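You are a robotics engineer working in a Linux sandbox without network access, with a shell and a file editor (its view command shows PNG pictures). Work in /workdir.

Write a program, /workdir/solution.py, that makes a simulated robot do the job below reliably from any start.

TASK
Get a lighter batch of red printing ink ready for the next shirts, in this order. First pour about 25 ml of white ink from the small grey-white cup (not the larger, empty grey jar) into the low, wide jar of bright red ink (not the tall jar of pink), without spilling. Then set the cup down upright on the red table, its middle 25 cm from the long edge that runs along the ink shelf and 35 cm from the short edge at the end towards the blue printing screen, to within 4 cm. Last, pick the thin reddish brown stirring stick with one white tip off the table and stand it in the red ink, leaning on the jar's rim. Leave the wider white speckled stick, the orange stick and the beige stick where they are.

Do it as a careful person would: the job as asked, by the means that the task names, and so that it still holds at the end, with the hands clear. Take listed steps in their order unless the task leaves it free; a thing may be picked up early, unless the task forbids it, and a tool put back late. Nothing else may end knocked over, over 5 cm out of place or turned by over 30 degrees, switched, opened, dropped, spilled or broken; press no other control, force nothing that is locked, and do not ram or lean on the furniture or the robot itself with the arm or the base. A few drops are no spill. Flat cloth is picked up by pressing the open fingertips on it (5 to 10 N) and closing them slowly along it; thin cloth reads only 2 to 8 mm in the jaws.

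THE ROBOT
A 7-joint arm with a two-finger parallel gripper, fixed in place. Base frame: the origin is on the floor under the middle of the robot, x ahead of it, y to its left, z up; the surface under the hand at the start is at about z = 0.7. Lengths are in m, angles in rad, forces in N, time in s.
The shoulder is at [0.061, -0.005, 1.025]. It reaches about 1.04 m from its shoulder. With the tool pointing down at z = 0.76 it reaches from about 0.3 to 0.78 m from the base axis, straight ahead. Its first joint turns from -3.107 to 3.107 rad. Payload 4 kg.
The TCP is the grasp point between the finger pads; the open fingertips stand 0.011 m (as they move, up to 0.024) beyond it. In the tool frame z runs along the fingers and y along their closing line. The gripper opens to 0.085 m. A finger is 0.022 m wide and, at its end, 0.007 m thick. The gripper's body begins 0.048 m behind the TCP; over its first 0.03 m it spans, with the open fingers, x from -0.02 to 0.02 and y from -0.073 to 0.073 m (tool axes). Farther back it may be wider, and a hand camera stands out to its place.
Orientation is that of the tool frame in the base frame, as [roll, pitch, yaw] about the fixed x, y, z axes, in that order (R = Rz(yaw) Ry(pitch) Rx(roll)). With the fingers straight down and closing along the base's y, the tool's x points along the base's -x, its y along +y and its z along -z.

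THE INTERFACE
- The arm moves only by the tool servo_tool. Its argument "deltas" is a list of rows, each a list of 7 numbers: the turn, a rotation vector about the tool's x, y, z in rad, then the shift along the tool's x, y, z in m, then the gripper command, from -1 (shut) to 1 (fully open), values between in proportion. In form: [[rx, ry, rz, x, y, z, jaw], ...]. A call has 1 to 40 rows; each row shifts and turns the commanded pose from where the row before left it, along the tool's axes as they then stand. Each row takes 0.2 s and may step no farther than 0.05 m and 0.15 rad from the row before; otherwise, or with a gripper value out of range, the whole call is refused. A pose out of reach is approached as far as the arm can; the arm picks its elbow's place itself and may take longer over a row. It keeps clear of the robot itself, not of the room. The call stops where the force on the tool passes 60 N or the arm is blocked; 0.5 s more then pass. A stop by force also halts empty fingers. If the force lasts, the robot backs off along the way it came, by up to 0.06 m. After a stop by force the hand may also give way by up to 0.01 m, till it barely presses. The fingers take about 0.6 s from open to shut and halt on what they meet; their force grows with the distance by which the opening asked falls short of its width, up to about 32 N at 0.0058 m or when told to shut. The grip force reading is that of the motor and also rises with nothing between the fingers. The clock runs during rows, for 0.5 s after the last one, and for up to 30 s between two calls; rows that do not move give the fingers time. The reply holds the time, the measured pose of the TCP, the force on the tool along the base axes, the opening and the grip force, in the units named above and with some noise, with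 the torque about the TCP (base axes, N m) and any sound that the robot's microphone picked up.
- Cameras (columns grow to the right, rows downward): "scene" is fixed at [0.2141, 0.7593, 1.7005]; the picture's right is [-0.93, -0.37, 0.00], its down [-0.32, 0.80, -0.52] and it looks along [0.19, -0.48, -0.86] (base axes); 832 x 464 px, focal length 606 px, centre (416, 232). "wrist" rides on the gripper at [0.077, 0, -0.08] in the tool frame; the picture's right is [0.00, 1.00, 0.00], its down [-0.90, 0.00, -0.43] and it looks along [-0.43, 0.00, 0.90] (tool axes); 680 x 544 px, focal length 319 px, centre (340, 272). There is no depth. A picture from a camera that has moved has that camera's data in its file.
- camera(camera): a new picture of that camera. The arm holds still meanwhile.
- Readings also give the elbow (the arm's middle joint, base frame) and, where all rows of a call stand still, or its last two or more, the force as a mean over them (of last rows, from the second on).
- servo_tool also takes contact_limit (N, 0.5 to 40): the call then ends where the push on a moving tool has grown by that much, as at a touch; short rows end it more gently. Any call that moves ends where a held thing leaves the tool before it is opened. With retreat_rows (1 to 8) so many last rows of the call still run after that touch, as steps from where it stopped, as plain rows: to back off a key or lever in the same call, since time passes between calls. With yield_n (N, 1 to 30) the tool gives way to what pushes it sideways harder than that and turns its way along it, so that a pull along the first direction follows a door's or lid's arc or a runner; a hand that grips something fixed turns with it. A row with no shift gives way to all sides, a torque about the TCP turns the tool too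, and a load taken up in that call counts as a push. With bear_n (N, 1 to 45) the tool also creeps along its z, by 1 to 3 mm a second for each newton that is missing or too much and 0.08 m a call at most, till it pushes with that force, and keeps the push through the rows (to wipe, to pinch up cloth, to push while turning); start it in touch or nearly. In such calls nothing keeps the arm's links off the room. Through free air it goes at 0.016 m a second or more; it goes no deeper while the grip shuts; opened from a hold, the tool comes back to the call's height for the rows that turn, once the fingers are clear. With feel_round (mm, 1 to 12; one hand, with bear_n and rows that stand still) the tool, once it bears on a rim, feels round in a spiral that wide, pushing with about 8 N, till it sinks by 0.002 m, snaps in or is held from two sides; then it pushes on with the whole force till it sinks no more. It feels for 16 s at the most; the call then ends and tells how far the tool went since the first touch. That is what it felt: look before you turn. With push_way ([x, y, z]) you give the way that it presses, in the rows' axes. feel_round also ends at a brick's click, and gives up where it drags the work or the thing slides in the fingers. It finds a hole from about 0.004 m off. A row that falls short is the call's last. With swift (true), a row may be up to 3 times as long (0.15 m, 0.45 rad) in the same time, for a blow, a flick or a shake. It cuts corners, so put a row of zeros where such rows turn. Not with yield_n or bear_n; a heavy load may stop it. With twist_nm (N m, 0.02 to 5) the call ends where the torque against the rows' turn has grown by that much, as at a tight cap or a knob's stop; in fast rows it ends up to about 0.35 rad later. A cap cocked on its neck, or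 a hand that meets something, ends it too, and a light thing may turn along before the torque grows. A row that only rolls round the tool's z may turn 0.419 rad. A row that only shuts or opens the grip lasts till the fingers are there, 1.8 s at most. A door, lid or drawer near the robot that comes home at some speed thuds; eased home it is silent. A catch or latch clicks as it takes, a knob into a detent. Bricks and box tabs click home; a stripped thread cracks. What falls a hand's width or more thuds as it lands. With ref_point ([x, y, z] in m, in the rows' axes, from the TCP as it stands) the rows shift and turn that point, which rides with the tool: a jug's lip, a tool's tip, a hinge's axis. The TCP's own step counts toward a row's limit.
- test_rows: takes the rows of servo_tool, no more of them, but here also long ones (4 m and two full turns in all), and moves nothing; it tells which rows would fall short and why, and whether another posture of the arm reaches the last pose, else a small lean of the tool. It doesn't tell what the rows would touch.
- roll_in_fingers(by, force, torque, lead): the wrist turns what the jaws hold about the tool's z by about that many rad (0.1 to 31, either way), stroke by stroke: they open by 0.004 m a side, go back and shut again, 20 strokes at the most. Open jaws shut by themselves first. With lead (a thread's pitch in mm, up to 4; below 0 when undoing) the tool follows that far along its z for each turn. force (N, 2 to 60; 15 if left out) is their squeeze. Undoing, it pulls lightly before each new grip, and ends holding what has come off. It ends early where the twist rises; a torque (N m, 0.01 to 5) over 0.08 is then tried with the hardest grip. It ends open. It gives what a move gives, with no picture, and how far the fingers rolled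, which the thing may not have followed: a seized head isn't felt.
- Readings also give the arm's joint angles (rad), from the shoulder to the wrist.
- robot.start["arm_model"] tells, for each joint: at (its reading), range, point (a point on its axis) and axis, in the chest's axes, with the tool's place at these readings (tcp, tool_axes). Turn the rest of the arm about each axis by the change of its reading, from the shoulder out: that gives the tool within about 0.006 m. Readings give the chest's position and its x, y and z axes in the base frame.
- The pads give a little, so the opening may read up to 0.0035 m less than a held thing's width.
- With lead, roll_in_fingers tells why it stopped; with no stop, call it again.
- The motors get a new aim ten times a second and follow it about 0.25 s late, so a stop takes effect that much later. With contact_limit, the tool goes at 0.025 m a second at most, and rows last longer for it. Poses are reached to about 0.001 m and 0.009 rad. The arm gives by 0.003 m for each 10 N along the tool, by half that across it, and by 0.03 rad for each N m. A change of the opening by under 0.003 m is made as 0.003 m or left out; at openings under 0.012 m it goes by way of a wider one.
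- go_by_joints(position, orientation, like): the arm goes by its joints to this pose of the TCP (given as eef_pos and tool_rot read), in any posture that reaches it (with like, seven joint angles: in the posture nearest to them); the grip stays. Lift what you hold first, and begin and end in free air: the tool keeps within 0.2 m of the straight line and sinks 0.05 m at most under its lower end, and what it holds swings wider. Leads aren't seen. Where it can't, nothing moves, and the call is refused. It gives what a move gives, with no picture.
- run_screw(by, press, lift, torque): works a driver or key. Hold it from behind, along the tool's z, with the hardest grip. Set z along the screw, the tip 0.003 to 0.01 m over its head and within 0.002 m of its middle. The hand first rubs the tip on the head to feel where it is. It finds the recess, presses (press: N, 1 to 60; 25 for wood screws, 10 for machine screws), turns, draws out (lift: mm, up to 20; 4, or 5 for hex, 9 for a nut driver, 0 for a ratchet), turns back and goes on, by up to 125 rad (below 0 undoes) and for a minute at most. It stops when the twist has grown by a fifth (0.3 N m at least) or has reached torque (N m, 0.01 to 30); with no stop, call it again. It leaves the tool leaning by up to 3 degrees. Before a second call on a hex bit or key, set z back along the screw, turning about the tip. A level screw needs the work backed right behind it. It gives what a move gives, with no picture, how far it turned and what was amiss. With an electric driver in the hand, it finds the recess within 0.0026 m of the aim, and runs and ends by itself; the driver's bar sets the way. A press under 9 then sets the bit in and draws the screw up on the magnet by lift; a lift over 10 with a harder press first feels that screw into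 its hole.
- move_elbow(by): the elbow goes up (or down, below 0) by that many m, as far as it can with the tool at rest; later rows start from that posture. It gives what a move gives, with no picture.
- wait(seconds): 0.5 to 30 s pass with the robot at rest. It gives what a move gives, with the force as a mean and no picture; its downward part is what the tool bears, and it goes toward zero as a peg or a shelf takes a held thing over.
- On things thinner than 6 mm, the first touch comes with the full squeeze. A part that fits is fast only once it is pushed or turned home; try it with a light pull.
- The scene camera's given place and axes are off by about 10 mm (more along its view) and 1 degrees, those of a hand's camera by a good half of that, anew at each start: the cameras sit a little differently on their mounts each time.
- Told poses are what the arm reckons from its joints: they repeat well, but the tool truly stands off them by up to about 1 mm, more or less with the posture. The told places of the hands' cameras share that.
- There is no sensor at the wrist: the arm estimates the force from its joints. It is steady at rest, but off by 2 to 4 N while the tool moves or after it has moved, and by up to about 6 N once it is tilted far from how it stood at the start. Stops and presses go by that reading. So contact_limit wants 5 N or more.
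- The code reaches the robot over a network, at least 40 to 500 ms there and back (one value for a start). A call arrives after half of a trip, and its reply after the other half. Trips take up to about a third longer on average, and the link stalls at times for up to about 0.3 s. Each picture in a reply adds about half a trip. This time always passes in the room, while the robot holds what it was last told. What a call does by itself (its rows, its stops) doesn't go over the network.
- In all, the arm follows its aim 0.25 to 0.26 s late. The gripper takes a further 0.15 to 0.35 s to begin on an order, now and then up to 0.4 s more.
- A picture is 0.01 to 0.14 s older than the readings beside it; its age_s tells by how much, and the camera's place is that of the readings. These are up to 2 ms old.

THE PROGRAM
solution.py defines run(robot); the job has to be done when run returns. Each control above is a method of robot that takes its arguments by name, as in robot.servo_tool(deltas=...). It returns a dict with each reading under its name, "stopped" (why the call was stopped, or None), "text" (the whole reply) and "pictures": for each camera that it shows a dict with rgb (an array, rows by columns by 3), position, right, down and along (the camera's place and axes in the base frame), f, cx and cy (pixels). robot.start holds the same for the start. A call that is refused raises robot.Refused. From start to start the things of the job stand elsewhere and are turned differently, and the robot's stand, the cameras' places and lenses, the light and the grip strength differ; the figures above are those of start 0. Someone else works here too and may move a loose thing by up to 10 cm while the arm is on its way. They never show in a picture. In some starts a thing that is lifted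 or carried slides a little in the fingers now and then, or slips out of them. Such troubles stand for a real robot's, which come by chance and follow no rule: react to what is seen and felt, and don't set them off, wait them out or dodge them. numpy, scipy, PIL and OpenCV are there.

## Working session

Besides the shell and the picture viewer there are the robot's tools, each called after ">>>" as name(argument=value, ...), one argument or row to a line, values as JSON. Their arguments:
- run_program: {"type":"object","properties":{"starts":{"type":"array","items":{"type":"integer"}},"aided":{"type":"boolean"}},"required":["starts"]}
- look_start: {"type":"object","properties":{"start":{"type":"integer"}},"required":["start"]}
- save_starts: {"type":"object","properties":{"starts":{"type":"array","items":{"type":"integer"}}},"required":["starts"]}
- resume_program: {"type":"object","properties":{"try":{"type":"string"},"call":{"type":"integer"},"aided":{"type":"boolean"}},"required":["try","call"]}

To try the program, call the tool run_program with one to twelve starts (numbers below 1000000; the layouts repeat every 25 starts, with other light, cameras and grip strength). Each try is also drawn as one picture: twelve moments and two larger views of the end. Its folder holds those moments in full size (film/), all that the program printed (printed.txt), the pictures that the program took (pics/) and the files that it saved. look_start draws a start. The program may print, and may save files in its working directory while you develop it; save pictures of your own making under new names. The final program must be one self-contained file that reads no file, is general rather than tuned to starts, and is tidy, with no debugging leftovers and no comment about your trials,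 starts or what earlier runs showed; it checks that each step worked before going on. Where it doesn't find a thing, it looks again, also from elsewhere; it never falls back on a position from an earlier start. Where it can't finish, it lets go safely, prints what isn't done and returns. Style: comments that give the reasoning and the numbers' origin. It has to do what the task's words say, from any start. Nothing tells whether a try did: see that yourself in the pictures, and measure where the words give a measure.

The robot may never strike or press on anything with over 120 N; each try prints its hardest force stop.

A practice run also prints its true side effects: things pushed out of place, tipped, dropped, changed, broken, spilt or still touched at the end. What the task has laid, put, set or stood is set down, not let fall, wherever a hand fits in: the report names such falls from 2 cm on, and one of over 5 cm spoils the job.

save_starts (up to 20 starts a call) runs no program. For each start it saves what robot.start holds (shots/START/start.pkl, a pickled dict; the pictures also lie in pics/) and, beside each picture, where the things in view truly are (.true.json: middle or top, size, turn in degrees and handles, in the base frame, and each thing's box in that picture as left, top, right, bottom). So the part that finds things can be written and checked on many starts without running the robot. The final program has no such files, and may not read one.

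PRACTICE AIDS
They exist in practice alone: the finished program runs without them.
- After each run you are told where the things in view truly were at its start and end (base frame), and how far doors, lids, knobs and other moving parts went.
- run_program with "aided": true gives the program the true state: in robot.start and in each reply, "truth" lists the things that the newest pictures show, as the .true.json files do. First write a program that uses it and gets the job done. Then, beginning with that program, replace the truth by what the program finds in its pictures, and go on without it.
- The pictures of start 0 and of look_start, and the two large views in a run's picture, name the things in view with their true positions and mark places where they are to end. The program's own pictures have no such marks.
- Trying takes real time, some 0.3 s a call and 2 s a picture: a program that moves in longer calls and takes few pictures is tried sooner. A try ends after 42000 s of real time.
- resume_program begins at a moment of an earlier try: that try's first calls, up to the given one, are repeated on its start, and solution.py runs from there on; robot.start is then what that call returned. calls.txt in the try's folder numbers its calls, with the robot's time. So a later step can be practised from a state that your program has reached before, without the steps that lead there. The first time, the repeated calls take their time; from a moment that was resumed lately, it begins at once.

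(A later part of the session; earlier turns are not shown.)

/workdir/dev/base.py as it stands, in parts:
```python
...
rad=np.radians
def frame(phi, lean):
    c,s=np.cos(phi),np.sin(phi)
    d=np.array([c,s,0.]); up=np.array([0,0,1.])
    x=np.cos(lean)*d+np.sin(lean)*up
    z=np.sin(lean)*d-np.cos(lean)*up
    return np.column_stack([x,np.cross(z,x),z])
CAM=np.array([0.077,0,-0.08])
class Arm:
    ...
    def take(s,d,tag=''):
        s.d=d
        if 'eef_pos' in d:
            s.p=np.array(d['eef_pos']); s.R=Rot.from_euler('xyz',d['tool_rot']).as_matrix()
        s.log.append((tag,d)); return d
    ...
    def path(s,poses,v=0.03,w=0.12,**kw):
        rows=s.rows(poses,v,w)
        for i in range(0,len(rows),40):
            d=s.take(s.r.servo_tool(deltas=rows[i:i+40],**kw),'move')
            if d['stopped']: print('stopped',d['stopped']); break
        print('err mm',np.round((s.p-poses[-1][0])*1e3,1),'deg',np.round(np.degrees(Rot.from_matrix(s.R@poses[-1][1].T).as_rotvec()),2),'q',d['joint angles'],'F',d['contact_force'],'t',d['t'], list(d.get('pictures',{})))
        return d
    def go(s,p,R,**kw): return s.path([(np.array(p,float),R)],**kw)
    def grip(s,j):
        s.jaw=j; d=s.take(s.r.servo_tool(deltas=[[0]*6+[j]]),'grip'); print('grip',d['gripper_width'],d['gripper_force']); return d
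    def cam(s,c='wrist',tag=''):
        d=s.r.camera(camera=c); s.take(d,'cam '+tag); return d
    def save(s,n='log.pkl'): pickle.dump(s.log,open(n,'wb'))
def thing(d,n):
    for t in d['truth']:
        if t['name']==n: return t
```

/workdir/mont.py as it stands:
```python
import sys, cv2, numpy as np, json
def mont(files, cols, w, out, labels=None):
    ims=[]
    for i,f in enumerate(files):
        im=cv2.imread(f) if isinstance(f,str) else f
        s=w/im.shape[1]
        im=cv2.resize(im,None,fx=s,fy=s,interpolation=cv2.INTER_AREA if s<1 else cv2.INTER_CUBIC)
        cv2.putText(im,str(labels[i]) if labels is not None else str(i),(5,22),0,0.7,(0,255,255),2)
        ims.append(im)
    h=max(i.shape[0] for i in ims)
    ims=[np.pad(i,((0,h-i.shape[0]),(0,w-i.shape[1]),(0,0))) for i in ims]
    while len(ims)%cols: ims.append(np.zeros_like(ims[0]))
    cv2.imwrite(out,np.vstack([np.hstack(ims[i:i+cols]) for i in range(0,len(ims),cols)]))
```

>>> run_program(
  starts=[0],
  aided=true,
)

```text
start 0: the program ran to its end; ended at 47 s after 28 calls; force stops 0; side effects: none; picture: runs/003_start0/film.png
truly, at the start (base frame, m): white mixing cup middle [0.32, 0.492, 0.747], turned 142.0 degrees; red ink jar middle [0.452, 0.381, 0.743], turned 81.0 degrees; folding table top [0.474, 0.262, 0.7], turned -45.0 degrees; stirring stick middle [0.546, 0.037, 0.702], turned -45.0 degrees; red jar top [0.452, 0.381, 0.704], turned 81.0 degrees
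truly, at the end (base frame, m): white mixing cup middle [0.32, 0.492, 0.747], turned 142.0 degrees; red ink jar middle [0.452, 0.381, 0.743], turned 81.0 degrees; folding table top [0.474, 0.262, 0.7], turned -45.0 degrees; stirring stick middle [0.546, 0.037, 0.702], turned -45.0 degrees; red jar top [0.452, 0.381, 0.704], turned 81.0 degrees; pink jar middle [0.54, 0.549, 0.778], turned -45.0 degrees; stirring stick middle [0.637, 0.507, 0.811], turned 179.0 degrees; green jar middle [0.636, 0.491, 0.78], turned -45.0 degrees; empty grey jar middle [0.338, 0.642, 0.766], turned -45.0 degrees; blue jar middle [0.737, 0.448, 0.778], turned -45.0 degrees; paper sheet middle [0.186, 0.359, 0.7], its own corners [[0.096, 0.279, 0.7], [0.246, 0.255, 0.7], [0.275, 0.439, 0.7], [0.125, 0.462, 0.7]], 100% lying open; sponge middle [0.168, 0.359, 0.718]; stirring stick middle [0.775, 0.342, 0.757], turned -86.0 degrees; yellow mixing cup middle [0.818, 0.346, 0.729], turned -45.0 degrees; open mixing tub middle [0.081, 0.541, 0.748], turned -45.0 degrees
4]}, {'name': 'red ink jar', 'centre': [0.452, 0.381, 0.743], 'size': [0.112, 0.112, 0.085], 'yaw': 81.0, 'tilt': 0, 'foot_top_z': [0.7, 0.785]}, {'name': 'folding table', 'top': [0.474, 0.262, 0.7], 'size': [0.84, 0.38], 'yaw': -45.0}, {'name': 'stirring stick', 'centre': [0.546, 0.037, 0.702], 'size': [0.011, 0.004, 0.215], 'yaw': -45.0, 'tilt': 90, 'foot_top_z': [0.7, 0.704]}, {'name': 'red jar', 'top': [0.452, 0.381, 0.704], 'size': [0.071, 0.071], 'yaw': 81.0}]
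every row is in reach
t: 6.9
eef_pos: [0.3997, 0.2996, 1.1501]
tool_rot: [3.138, -0.449, 0.997]
contact_force: [0.7, -0.1, -2.3]
wrist_torque: [0.24, 0.03, -0.05]
gripper_width: 0.0851
gripper_force: 0.1
joint angles: [0.553, 0.03, -0.061, 1.593, -0.176, 1.105, 0.429]
elbow: [0.0729, 0.0018, 1.4449]
chest position: [-0.0001, 0.0001, 1.0248]
chest axes: [[1.0, 0.0, 0.0], [0.0, 1.0, 0.0], [0.0, 0.0, 1.0]]
taken
dict_keys(['stopped', 'text', 'taken', 'truth', 'pictures'])
err mm [-1.   0.3 -0.2] deg [-0.1  -0.15  0.08] q [1.042, 0.363, -0.108, 1.904, 0.237, 0.447, -0.332] F [0.6, -2.2, 1.2] t 10.1 []
err mm [-0.8 -0.4 -0.6] deg [-0.24  0.38  0.14] q [1.105, 0.51, -0.017, 2.002, 0.29, 0.204, -0.396] F [1.7, 1.3, 1.4] t 11.8 []
err mm [ 0.2 -0.2  0.9] deg [ 0.11  0.   -0.12] q [1.491, 0.511, 0.419, 2.416, 0.105, -0.529, -0.323] F [0.6, 0.7, 1.0] t 13.9 []
err mm [-0.   0.3  0.3] deg [ 0.26  0.08 -0.06] q [1.016, 0.735, -0.12, 1.279, 0.086, 1.127, -0.148] F [1.1, -1.1, -0.2] t 16.8 []
err mm [ 0.2  0.3 -0.8] deg [ 0.    0.05 -0.02] q [0.757, 0.764, -0.522, 1.335, 0.304, 1.101, 1.107] F [0.9, 0.8, 1.3] t 20.4 []
err mm [ 0.2  0.2 -0.9] deg [-0.02  0.02 -0.17] q [1.279, 0.716, 0.272, 1.335, -0.101, 1.103, -1.431] F [0.4, 0.8, 0.4] t 26.4 []
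err mm [ 0.5 -0.3  0.7] deg [-0.22 -0.18  0.24] q [0.771, 0.339, -0.037, 1.936, 0.14, 0.428, -0.211] F [0.0, -0.8, 1.2] t 29.8 []
err mm [-0.2  0.7 -0.6] deg [0.29 0.1  0.23] q [0.81, 0.492, 0.017, 2.042, 0.175, 0.166, -0.26] F [0.7, -0.8, 1.0] t 31.6 []
err mm [-0.4 -0.6  0.4] deg [-0.26 -0.11 -0.17] q [1.114, 0.492, 0.347, 2.445, 0.066, -0.55, -0.244] F [1.3, 0.5, 0.2] t 33.5 []
err mm [0.3 0.7 0.2] deg [-0.    0.15  0.09] q [0.7, 0.719, -0.124, 1.312, 0.087, 1.117, -0.129] F [-0.1, 0.8, 0.3] t 36.4 []
err mm [-0.1 -0.9 -1.3] deg [ 0.04 -0.21 -0.17] q [0.435, 0.742, -0.524, 1.381, 0.302, 1.079, 1.121] F [3.1, 0.9, 0.3] t 40.0 []
err mm [-0.6  0.2  1.4] deg [ 0.05  0.2  -0.01] q [0.974, 0.691, 0.281, 1.375, -0.106, 1.087, -1.403] F [0.8, -1.4, 1.4] t 46.1 []
taken
```

```bash
cd /workdir; ls runs/003_start0 runs/003_start0/pics; cat runs/003_start0/calls.txt | head -40; python3 -c "
from mont import *
import glob
f=sorted(glob.glob('runs/003_start0/pics/*wrist.png'))
print(f)
mont(f[1:7],3,680,'v/a.png'); mont(f[7:],3,500,'v/b.png')
"
```

```text
runs/003_start0:
calls.txt
film
film.png
log.pkl
pics
printed.txt
solution.py

runs/003_start0/pics:
000_scene.json
000_scene.png
000_wrist.json
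000_wrist.png
004_wrist.json
004_wrist.png
006_wrist.json
006_wrist.png
008_wrist.json
008_wrist.png
011_wrist.json
011_wrist.png
013_wrist.json
013_wrist.png
016_wrist.json
016_wrist.png
019_wrist.json
019_wrist.png
021_wrist.json
021_wrist.png
024_wrist.json
024_wrist.png
026_wrist.json
026_wrist.png
028_wrist.json
028_wrist.png
031_wrist.json
031_wrist.png
034_wrist.json
034_wrist.png
035_scene.json
035_scene.png
1 0.2 s test_rows
2 6.9 s go_by_joints
3 7.2 s camera
4 10.1 s servo_tool
5 10.3 s camera
6 11.8 s servo_tool
7 12.1 s camera
8 13.9 s servo_tool
9 14.1 s camera
10 16.8 s servo_tool
11 17.1 s camera
12 20.4 s servo_tool
13 20.6 s camera
14 26.4 s servo_tool
15 26.6 s camera
16 29.8 s servo_tool
17 30.1 s camera
18 31.6 s servo_tool
19 31.8 s camera
20 33.5 s servo_tool
21 33.8 s camera
22 36.4 s servo_tool
23 36.7 s camera
24 40.0 s servo_tool
25 40.3 s camera
26 46.1 s servo_tool
27 46.4 s camera
28 46.8 s camera
['runs/003_start0/pics/000_wrist.png', 'runs/003_start0/pics/004_wrist.png', 'runs/003_start0/pics/006_wrist.png', 'runs/003_start0/pics/008_wrist.png', 'runs/003_start0/pics/011_wrist.png', 'runs/003_start0/pics/013_wrist.png', 'runs/003_start0/pics/016_wrist.png', 'runs/003_start0/pics/019_wrist.png', 'runs/003_start0/pics/021_wrist.png', 'runs/003_start0/pics/024_wrist.png', 'runs/003_start0/pics/026_wrist.png', 'runs/003_start0/pics/028_wrist.png', 'runs/003_start0/pics/031_wrist.png', 'runs/003_start0/pics/034_wrist.png']
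```

View /workdir/v/a.png

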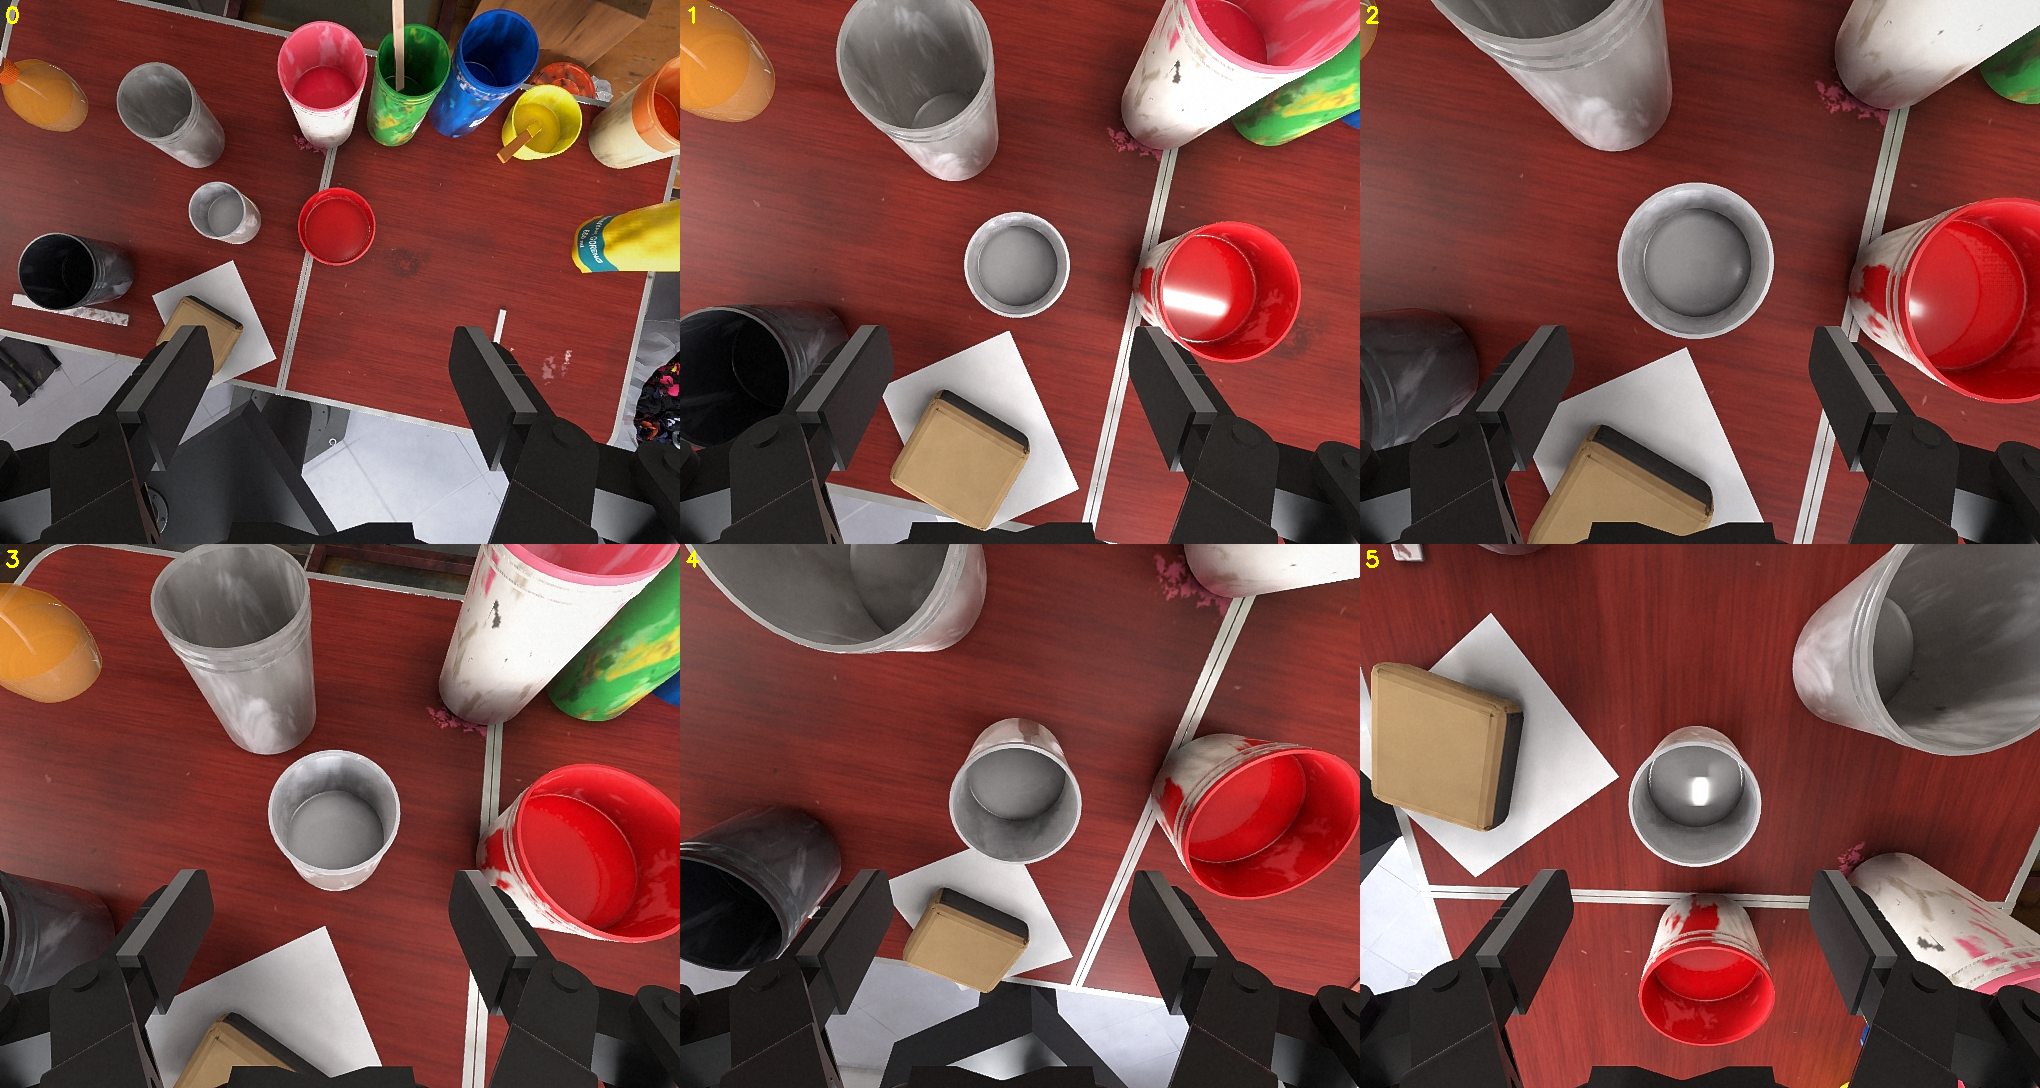

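```bash
cd /workdir; python3 -c "
from mont import *
f=['008','011','013','016','019']
ims=[cv2.imread(f'runs/003_start0/pics/{k}_wrist.png')[170:370,240:440] for k in f]
ims.append(cv2.imread('runs/003_start0/pics/026_wrist.png')[150:390,220:460])
mont(ims,3,600,'v/a.png')
"
```

```text
(no output)
```

View /workdir/v/a.png

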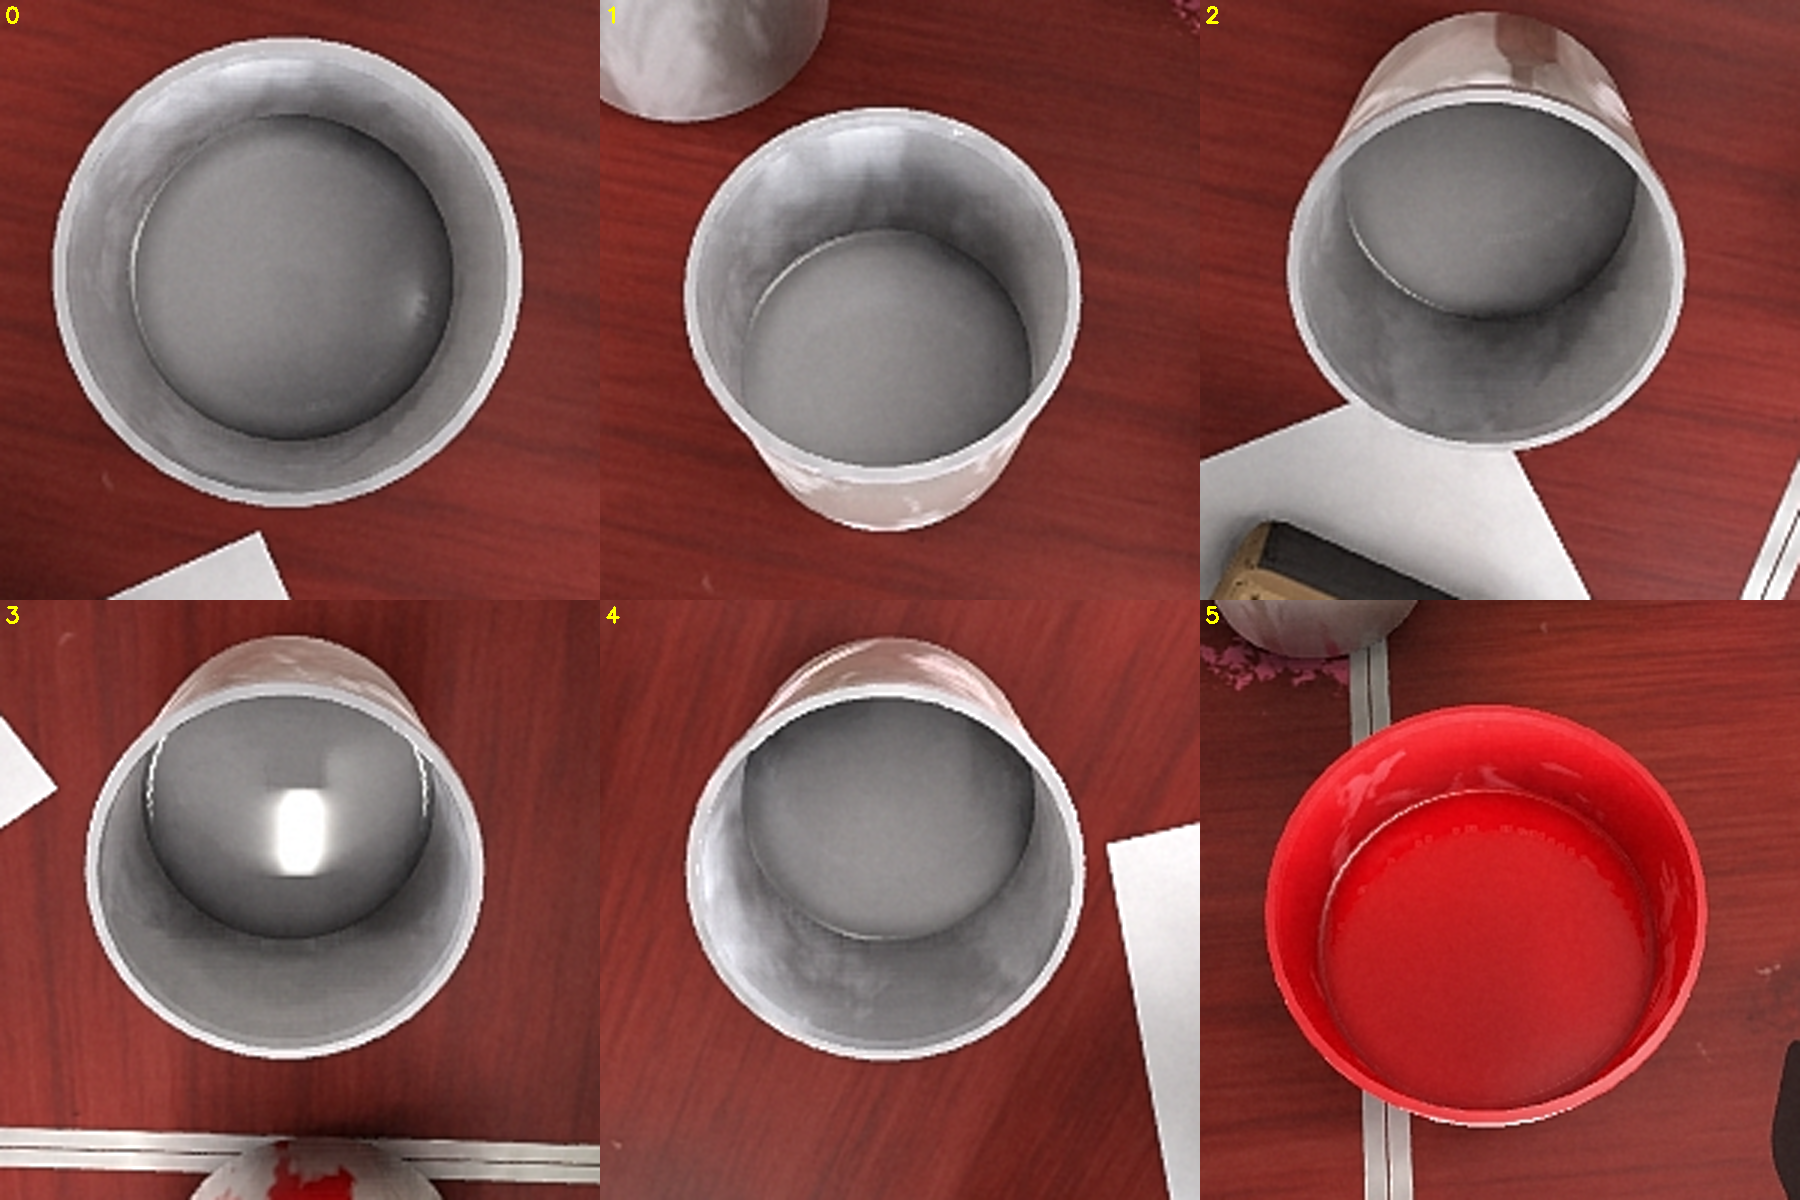

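```bash
cd /workdir; cat > dev/vis0.py <<'E'
import pickle, numpy as np, cv2
from scipy.spatial.transform import Rotation as Rot
from scipy.ndimage import map_coordinates, gaussian_filter1d
from scipy.optimize import least_squares
class View:
    def __init__(s,p):
        s.rgb=p['rgb']; s.c0=np.array(p['position'],float)
        M=np.column_stack([p['right'],p['down'],p['along']]); u,_,v=np.linalg.svd(M); s.R0=u@v
        s.f,s.cx,s.cy=p['f'],p['cx'],p['cy']; s.fix(np.zeros(8))
    def fix(s,m):
        s.c=s.c0+s.R0@m[:3]; s.R=s.R0@Rot.from_rotvec(m[3:6]).as_matrix(); s.k=m[6] if len(m)>6 else 0; s.ff=s.f*(1+(m[7] if len(m)>7 else 0))
    def px(s,P):
        q=(np.asarray(P)-s.c)@s.R; n=q[...,:2]/q[...,2:]
        n=n*(1+s.k*(n**2).sum(-1,keepdims=True))
        return n*s.ff+[s.cx-.5,s.cy-.5]
    def ray(s,uv):
        n=(np.asarray(uv)-[s.cx-.5,s.cy-.5])/s.ff; m=n
        for i in range(4): m=n/(1+s.k*(m**2).sum(-1,keepdims=True))
        return np.concatenate([m,np.ones_like(m[...,:1])],-1)@s.R.T
    def on(s,uv,z):
        d=s.ray(uv); return s.c+d*((z-s.c[2])/d[...,2:])
def views(path,cam='wrist'):
    L=pickle.load(open(path,'rb'))
    return [View(d['pictures'][cam]) for t,d in L if cam in d.get('pictures',{})]
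def samp(im,uv): return map_coordinates(im,[uv[...,1],uv[...,0]],order=1,mode='nearest')
E
cat > t1.py <<'E'
import sys; sys.path.insert(0,'dev')
from vis0 import *
V=views('runs/003_start0/log.pkl')
# sift bundle on table plane
sift=cv2.SIFT_create(contrastThreshold=0.01)
cupV=V[2:8]
th=np.linspace(0,2*np.pi,120,endpoint=False); D=np.stack([np.cos(th),np.sin(th),0*th],-1)
def edges(v,c,r,w):
    im=v.rgb.astype(np.float32); g=im[...,1]/(im.sum(-1)+10)*300+0.3*im[...,1]
    rr=r+np.linspace(-w,w,81)
    P=c+rr[None,:,None]*D[:,None,:]
    pr=samp(g,v.px(P)); gr=-gaussian_filter1d(pr,1.5,axis=1,order=1)
    k=gr.argmax(1); ok=((v.c-c)[:2]@D[:,:2].T<r+0.005)
    return v.px(P[np.arange(len(th)),k])[ok]
x=np.r_[np.zeros(8),0.32,0.492,0.794,0.04]
for it,w in enumerate((0.012,0.005,0.003)):
    E=[edges(v,x[8:11],x[11],w) for v in cupV]
    def res(x):
        o=[]
        for v,e in zip(cupV,E):
            v.fix(x[:8]); o.append((np.linalg.norm(v.on(e,x[10])[:,:2]-x[8:10],axis=1)-x[11])/0.0003)
        return np.concatenate(o+[x[:3]/0.005,x[3:6]/0.01,x[6:8]/0.0001])
    s=least_squares(res,x,loss='soft_l1',x_scale=0.01); x=s.x; r=res(x)
    print(np.round(x[:3]*1e3,2),np.round(np.degrees(x[3:6]),2),x[6:8],np.round(x[8:],4),np.median(np.abs(r))*0.3)
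    print(np.round(np.sqrt(np.diag(np.linalg.inv(s.jac.T@s.jac)))*1e3,2))
np.save('v/m0.npy',x)
# unwrap the wall: angle x depth
out=[]
for v in cupV:
    dep=np.linspace(0,0.095,380); t=np.linspace(0,2*np.pi,330)
    P=np.stack([x[8]+0.037*np.cos(t)[None]+0*dep[:,None],x[9]+0.037*np.sin(t)[None]+0*dep[:,None],x[10]-dep[:,None]+0*t[None]],-1)
    out.append(np.clip((samp(v.rgb[...,1].astype(np.float32),v.px(P))-50)*2,0,255))
cv2.imwrite('v/a.png',np.vstack([np.hstack(out[:3]),np.hstack(out[3:])]).astype(np.uint8))
E
python3 t1.py; python3 -c "
from mont import *
ims=[cv2.imread('shots/5/pics/000_scene.png')[180:280,325:425],cv2.imread('shots/11/pics/000_scene.png')[175:275,290:390],cv2.imread('shots/12/pics/000_scene.png')[155:255,295:395],cv2.imread('shots/12/pics/000_scene.png')[200:300,355:455]]
mont(ims,4,400,'v/b.png')"
```

```text
[2.92 3.73 1.89] [-0.28  0.09 -0.79] [-1.42653873e-07  5.57666204e-06] [0.3206 0.4911 0.7952 0.0409] 0.1061122084584157
[0.17 0.17 0.55 0.79 0.76 5.93 0.1  0.1  0.03 0.03 0.1  0.11]
[3.04 3.85 1.21] [-0.25  0.07 -0.96] [-1.51480107e-07  1.36264217e-06] [0.3206 0.491  0.7951 0.0411] 0.1009522375341014
[0.17 0.17 0.55 0.78 0.77 5.8  0.1  0.1  0.03 0.03 0.1  0.11]
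[2.98 3.92 1.24] [-0.23  0.08 -0.92] [-1.75164017e-07  8.46923254e-07] [0.3206 0.491  0.7951 0.0411] 0.08478906595189156
[0.17 0.17 0.55 0.79 0.76 5.8  0.1  0.1  0.03 0.03 0.1  0.11]
```

View /workdir/v/a.png

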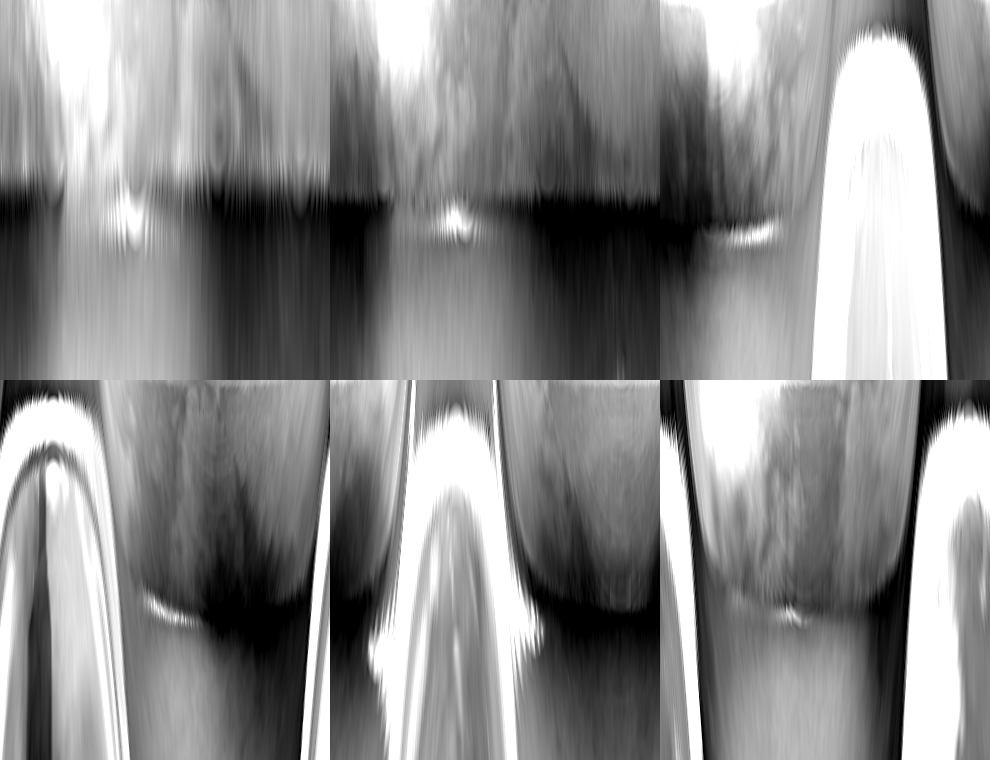

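View /workdir/v/b.png

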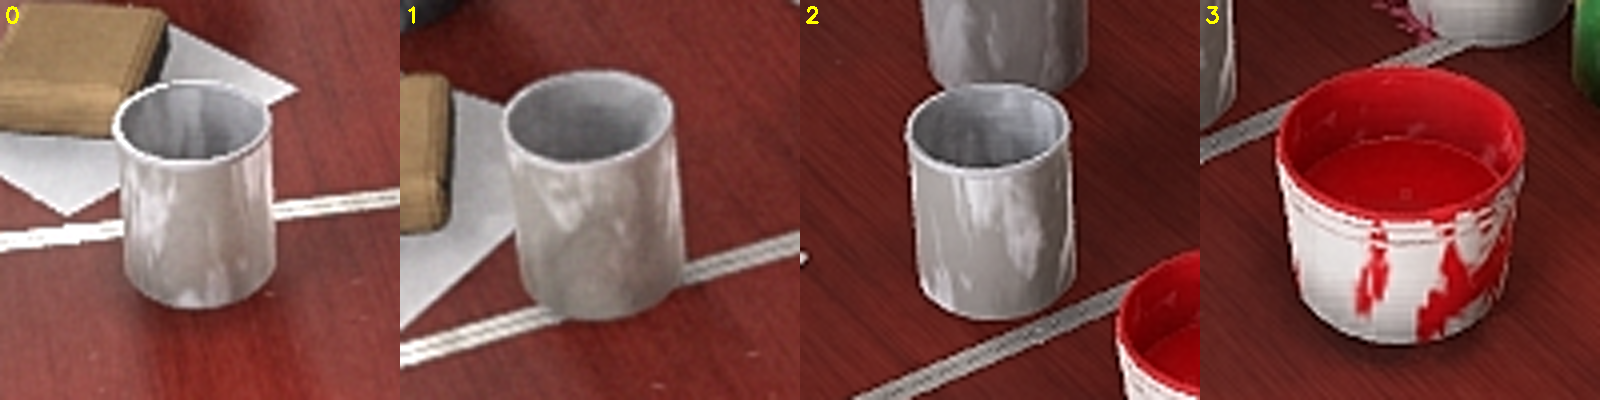

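```bash
cd /workdir; cat > dev/e2.py <<'E'
def run(robot):
    a=Arm(robot)
    cup=np.array(thing(robot.start,'white mixing cup')['centre']); jar=np.array(thing(robot.start,'red ink jar')['centre'])
    az=np.arctan2(cup[1],cup[0]); L=rad(35)
    try:
        R=frame(az,L); d=np.array([np.cos(az),np.sin(az),0]); up=np.array([0,0,1.])
        g=np.array([cup[0],cup[1],0.794-0.018])
        a.take(robot.go_by_joints(position=list(g+0.2*up-0.035*d),orientation=list(Rot.from_matrix(R).as_euler('xyz'))))
        a.go(g+0.06*up-0.035*d,R); a.cam()
        a.go(g-0.035*d,R,v=0.015); a.cam()
        a.go(g,R,v=0.008); a.cam()
        a.grip(0.8); a.cam(tag='held'); 
        a.go(g+0.11*up,R,v=0.015); print(a.d['text']); a.cam(tag='lifted')
        phi=np.arctan2(jar[1],jar[0])-rad(70); d=np.array([np.cos(phi),np.sin(phi),0])
        def pose(th):
            ax=np.cos(th)*up+np.sin(th)*d; fw=np.cos(th)*d-np.sin(th)*up
            h=min(0.094*np.cos(th),0.045/max(np.tan(th),1e-3))+0.014
            lip=np.array([jar[0],jar[1],0.785+h])-0.012*d
            return lip-0.018*ax-0.039*fw, frame(phi,L-th)
        p,R=pose(0)
        a.go(p-0.09*d,R,v=0.015,w=0.08); a.cam(tag='before')
        a.go(p,R,v=0.015); a.cam(tag='0')
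        last=0
        for t in (30,45,50,53,55,57,59):
            a.path([pose(rad(x)) for x in np.linspace(last,t,max(2,int((t-last)/3)+1))[1:]],v=0.01,w=0.06); last=t
            a.cam(tag=f'{t} a'); 
            if t>=53:
                a.take(robot.wait(seconds=3)); a.cam(tag=f'{t} b')
        a.cam('scene')
        a.take(robot.wait(seconds=10)); a.cam(tag=f'{t} c')
        a.path([pose(rad(x)) for x in np.linspace(last,0,15)[1:]],v=0.02,w=0.1); a.cam(tag='back a')
        a.take(robot.wait(seconds=3)); print(a.d['text']); a.cam(tag='back b')
        goal=np.array([0.665,0.269,g[2]]); R=frame(np.arctan2(goal[1],goal[0]),L)
        a.go(goal+0.115*up,R,v=0.015,w=0.08); a.cam()
        a.go(goal+0.01*up,R,v=0.015)
        a.go(goal-0.004*up,R,v=0.003,contact_limit=6);print(a.d['text'])
        a.grip(1.0); a.cam()
        d=np.array([*R[:2,0],0]); d/=np.linalg.norm(d)
        a.path([(goal-0.04*d,R),(goal-0.04*d+0.15*up,R)],v=0.015); a.cam()
        R=frame(np.arctan2(jar[1],jar[0]),rad(25.5)); a.go(np.array([jar[0],jar[1],0.98])-R@CAM,R); a.cam()
    finally: a.save()
E
cat dev/base.py dev/e2.py > solution.py
```

```text
(no output)
```

>>> run_program(
  starts=[0],
  aided=true,
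)

```text
start 0: the program ran to its end; ended at 97 s after 54 calls; force stops 0; side effects: none; picture: runs/004_start0/film.png
truly, at the start (base frame, m): white mixing cup middle [0.32, 0.492, 0.747], turned 142.0 degrees; red ink jar middle [0.452, 0.381, 0.743], turned 81.0 degrees; folding table top [0.474, 0.262, 0.7], turned -45.0 degrees; stirring stick middle [0.546, 0.037, 0.702], turned -45.0 degrees; red jar top [0.452, 0.381, 0.704], turned 81.0 degrees
truly, at the end (base frame, m): white mixing cup middle [0.665, 0.269, 0.747], turned 108.0 degrees; red ink jar middle [0.452, 0.381, 0.743], turned 81.0 degrees; folding table top [0.474, 0.262, 0.7], turned -45.0 degrees; stirring stick middle [0.546, 0.037, 0.702], turned -45.0 degrees; red jar top [0.452, 0.381, 0.704], turned 81.0 degrees; pink jar middle [0.54, 0.549, 0.778], turned -45.0 degrees; stirring stick middle [0.637, 0.507, 0.811], turned 179.0 degrees; green jar middle [0.636, 0.491, 0.78], turned -45.0 degrees; paper sheet middle [0.186, 0.359, 0.7], its own corners [[0.096, 0.279, 0.7], [0.246, 0.255, 0.7], [0.275, 0.439, 0.7], [0.125, 0.462, 0.7]], 100% lying open; sponge middle [0.168, 0.359, 0.718]; empty grey jar middle [0.338, 0.642, 0.766], turned -45.0 degrees; blue jar middle [0.737, 0.448, 0.778], turned -45.0 degrees; stirring stick middle [0.775, 0.342, 0.757], turned -86.0 degrees; open mixing tub middle [0.081, 0.541, 0.748], turned -45.0 degrees; yellow mixing cup middle [0.818, 0.346, 0.729], turned -45.0 degrees
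-1.4] t 34.8 []
err mm [ 0.3 -0.3 -0.5] deg [-0.21  0.24  0.01] q [0.956, 0.829, 0.497, 1.374, -0.675, 1.255, -0.803] F [0.6, 1.8, -1.8] t 36.1 []
err mm [-0.2  0.  -0.1] deg [ 0.46 -0.13  0.02] q [0.929, 0.831, 0.478, 1.375, -0.698, 1.264, -0.773] F [0.3, 1.2, -2.9] t 41.8 []
err mm [ 0.3 -0.4 -0.4] deg [-0.11  0.2  -0.07] q [0.901, 0.852, 0.466, 1.347, -0.709, 1.302, -0.768] F [1.7, 2.0, -2.6] t 47.3 []
err mm [-0.5  0.9  0.8] deg [ 0.02 -0.    0.07] q [0.876, 0.86, 0.45, 1.337, -0.723, 1.323, -0.752] F [1.3, 1.1, -1.5] t 52.9 []
err mm [ 0.  -0.   0.2] deg [ 0.34  0.26 -0.09] q [1.717, 0.942, 0.981, 1.531, -0.166, 0.934, -1.435] F [0.6, -2.6, 0.5] t 72.7 []
t: 76.9
eef_pos: [0.4081, 0.4064, 0.8747]
tool_rot: [-3.138, -0.606, -0.525]
contact_force: [0.6, -2.6, 0.4]
mean force: [0.56, -2.53, 0.4]
wrist_torque: [0.33, 0.2, 0.18]
gripper_width: 0.0795
gripper_force: 18.2
joint angles: [1.717, 0.942, 0.981, 1.531, -0.166, 0.932, -1.435]
elbow: [0.0182, 0.341, 1.2679]
chest position: [-0.0001, 0.0001, 1.0248]
chest axes: [[1.0, 0.0, 0.0], [0.0, 1.0, 0.0], [0.0, 0.0, 1.0]]
err mm [-1.4  0.3  0.1] deg [ 0.03  0.13 -0.08] q [0.433, 0.649, 0.003, 1.674, 0.113, 0.209, -0.152] F [1.0, -3.2, -0.7] t 82.8 []
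err mm [ 1.7 -1.2  1.1] deg [-0.37 -0.16 -0.13] q [0.466, 0.843, 0.058, 1.723, 0.108, -0.035, -0.166] F [1.2, -0.9, -0.8] t 86.4 []
stopped stopped in row 6: the force on the tool changed by as much as was asked; the commanded pose now lies on the row's line, as far along as the tool got
err mm [0.6 0.9 3.7] deg [ 0.14 -0.14  0.43] q [0.452, 0.866, 0.04, 1.728, 0.115, -0.066, -0.161] F [1.8, -1.3, 1.1] t 88.6 []
t: 88.6
eef_pos: [0.6656, 0.2699, 0.7757]
tool_rot: [-3.14, -0.614, 0.391]
contact_force: [1.8, -1.3, 1.1]
wrist_torque: [0.16, 0.2, 0.15]
gripper_width: 0.0795
gripper_force: 18.8
joint angles: [0.452, 0.866, 0.04, 1.728, 0.115, -0.066, -0.161]
elbow: [0.3511, 0.1351, 1.2969]
joints allow a turn about the tool's z of: [5.76, -5.934]
chest position: [-0.0001, 0.0001, 1.0248]
chest axes: [[1.0, 0.0, 0.0], [0.0, 1.0, 0.0], [0.0, 0.0, 1.0]]
stopped in row 6: the force on the tool changed by as much as was asked; the commanded pose now lies on the row's line, as far along as the tool got
grip 0.0851 0.1
err mm [-0.6 -0.   0.6] deg [ 0.12  0.16 -0.08] q [0.435, 0.522, 0.005, 1.777, 0.101, 0.234, -0.141] F [1.5, -1.6, -0.2] t 94.0 []
err mm [ 0.2  0.4 -0.8] deg [-0.07 -0.05 -0.18] q [0.822, 0.461, 0.028, 2.023, 0.15, 0.218, -0.241] F [0.6, -1.0, 0.6] t 96.8 []
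```

```bash
cd /workdir; head -c 2500 runs/004_start0/printed.txt; cat > show.py <<'E'
import sys,pickle
from mont import *
def show(run,sel=None,cols=5,w=400,out='v/a.png',crop=None):
    L=pickle.load(open(f'runs/{run}/log.pkl','rb'))
    P=[(t,p['rgb'][...,::-1].copy()) for t,d in L for c,p in d.get('pictures',{}).items()]
    idx=list(range(len(P))) if sel is None else sel
    ims=[P[i][1] if crop is None else P[i][1][crop[1]:crop[3],crop[0]:crop[2]].copy() for i in idx]
    mont(ims,cols,w,out,[f'{i} {P[i][0]}' for i in idx])
E
python3 -c "
from show import *
show('004_start0',list(range(2,27)))"
```

```text
err mm [-0.2 -1.5 -0. ] deg [-0.3   0.16 -0.49] q [1.155, 0.562, 0.023, 2.185, -0.351, -0.22, 0.213] F [1.2, 0.3, 0.6] t 9.5 []
err mm [0.5 0.5 0.3] deg [-0.22  0.17  0.06] q [1.091, 0.735, -0.059, 2.197, -0.29, -0.408, 0.175] F [0.4, 0.8, 1.4] t 11.6 []
err mm [ 0.   0.8 -0.4] deg [ 0.38 -0.16  0.1 ] q [1.093, 0.763, -0.044, 2.094, -0.29, -0.344, 0.187] F [0.4, -1.4, 0.6] t 13.8 []
grip 0.0795 18.6
err mm [0.3 0.2 0.7] deg [-0.23  0.06  0.05] q [1.251, 0.489, 0.175, 2.035, -0.356, 0.023, 0.227] F [0.2, -0.5, -3.1] t 18.7 []
t: 18.7
eef_pos: [0.3203, 0.4922, 0.8867]
tool_rot: [3.14, -0.607, 0.996]
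contact_force: [0.2, -0.5, -3.1]
wrist_torque: [0.14, -0.04, -0.13]
gripper_width: 0.0795
gripper_force: 18.6
joint angles: [1.251, 0.489, 0.175, 2.035, -0.356, 0.023, 0.227]
elbow: [0.128, 0.1869, 1.396]
joints allow a turn about the tool's z of: [4.363, -4.712]
chest position: [-0.0001, 0.0001, 1.0248]
chest axes: [[1.0, 0.0, 0.0], [0.0, 1.0, 0.0], [0.0, 0.0, 1.0]]
err mm [-0.1  0.2 -0.2] deg [ 0.26 -0.16  0.18] q [1.864, 0.981, 0.99, 1.452, -0.18, 1.068, -1.567] F [0.3, -1.9, -1.1] t 25.2 []
err mm [ 1.  -1.4 -0.5] deg [ 0.28 -0.04 -0.25] q [1.717, 0.942, 0.979, 1.534, -0.159, 0.929, -1.443] F [-0.9, -2.1, -1.1] t 27.8 []
err mm [-0.8  0.3  0.5] deg [-0.33 -0.06  0.34] q [1.312, 0.747, 0.693, 1.461, -0.412, 1.077, -1.086] F [-0.6, -0.7, -1.2] t 31.0 []
err mm [ 0.5  0.9 -1. ] deg [-0.06  0.07 -0.02] q [1.066, 0.785, 0.539, 1.419, -0.586, 1.161, -0.895] F [0.1, 1.5, -1.5] t 33.2 []
err mm [-0.2 -0.6  0.9] deg [ 0.08 -0.03 -0.06] q [1.004, 0.805, 0.522, 1.401, -0.651, 1.216, -0.827] F [1.0, 1.2, -1.4] t 34.8 []
err mm [ 0.3 -0.3 -0.5] deg [-0.21  0.24  0.01] q [0.956, 0.829, 0.497, 1.374, -0.675, 1.255, -0.803] F [0.6, 1.8, -1.8] t 36.1 []
err mm [-0.2  0.  -0.1] deg [ 0.46 -0.13  0.02] q [0.929, 0.831, 0.478, 1.375, -0.698, 1.264, -0.773] F [0.3, 1.2, -2.9] t 41.8 []
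err mm [ 0.3 -0.4 -0.4] deg [-0.11  0.2  -0.07] q [0.901, 0.852, 0.466, 1.347, -0.709, 1.302, -0.768] F [1.7, 2.0, -2.6] t 47.3 []
err mm [-0.5  0.9  0.8] deg [ 0.02 -0.    0.07] q [0.876, 0.86, 0.45, 1.337, -0.723, 1.323, -0.752] F [1.3, 1.1, -1.5] t 52.9 []
err mm [ 0.  -0.   0.2] deg [ 0.34  0.26 -0.09] q [1.717, 0.942, 0.981, 1.531, -0.166, 0.934, -1.435] F [0.6, -2.6, 0.5] t 72.7 []
t: 76.9
eef_pos: [0.4081, 0.4064, 0.8747]
tool_rot: [-3.138, -0.606, -0.525]
contact_force: [0.6, -2.6, 0.4]
mean force: [0.56, -2.53, 0.4]
wrist_torque: [0.33, 0.2, 0.18]
gripper_width: 0.0795
gripper_force: 18.2
```

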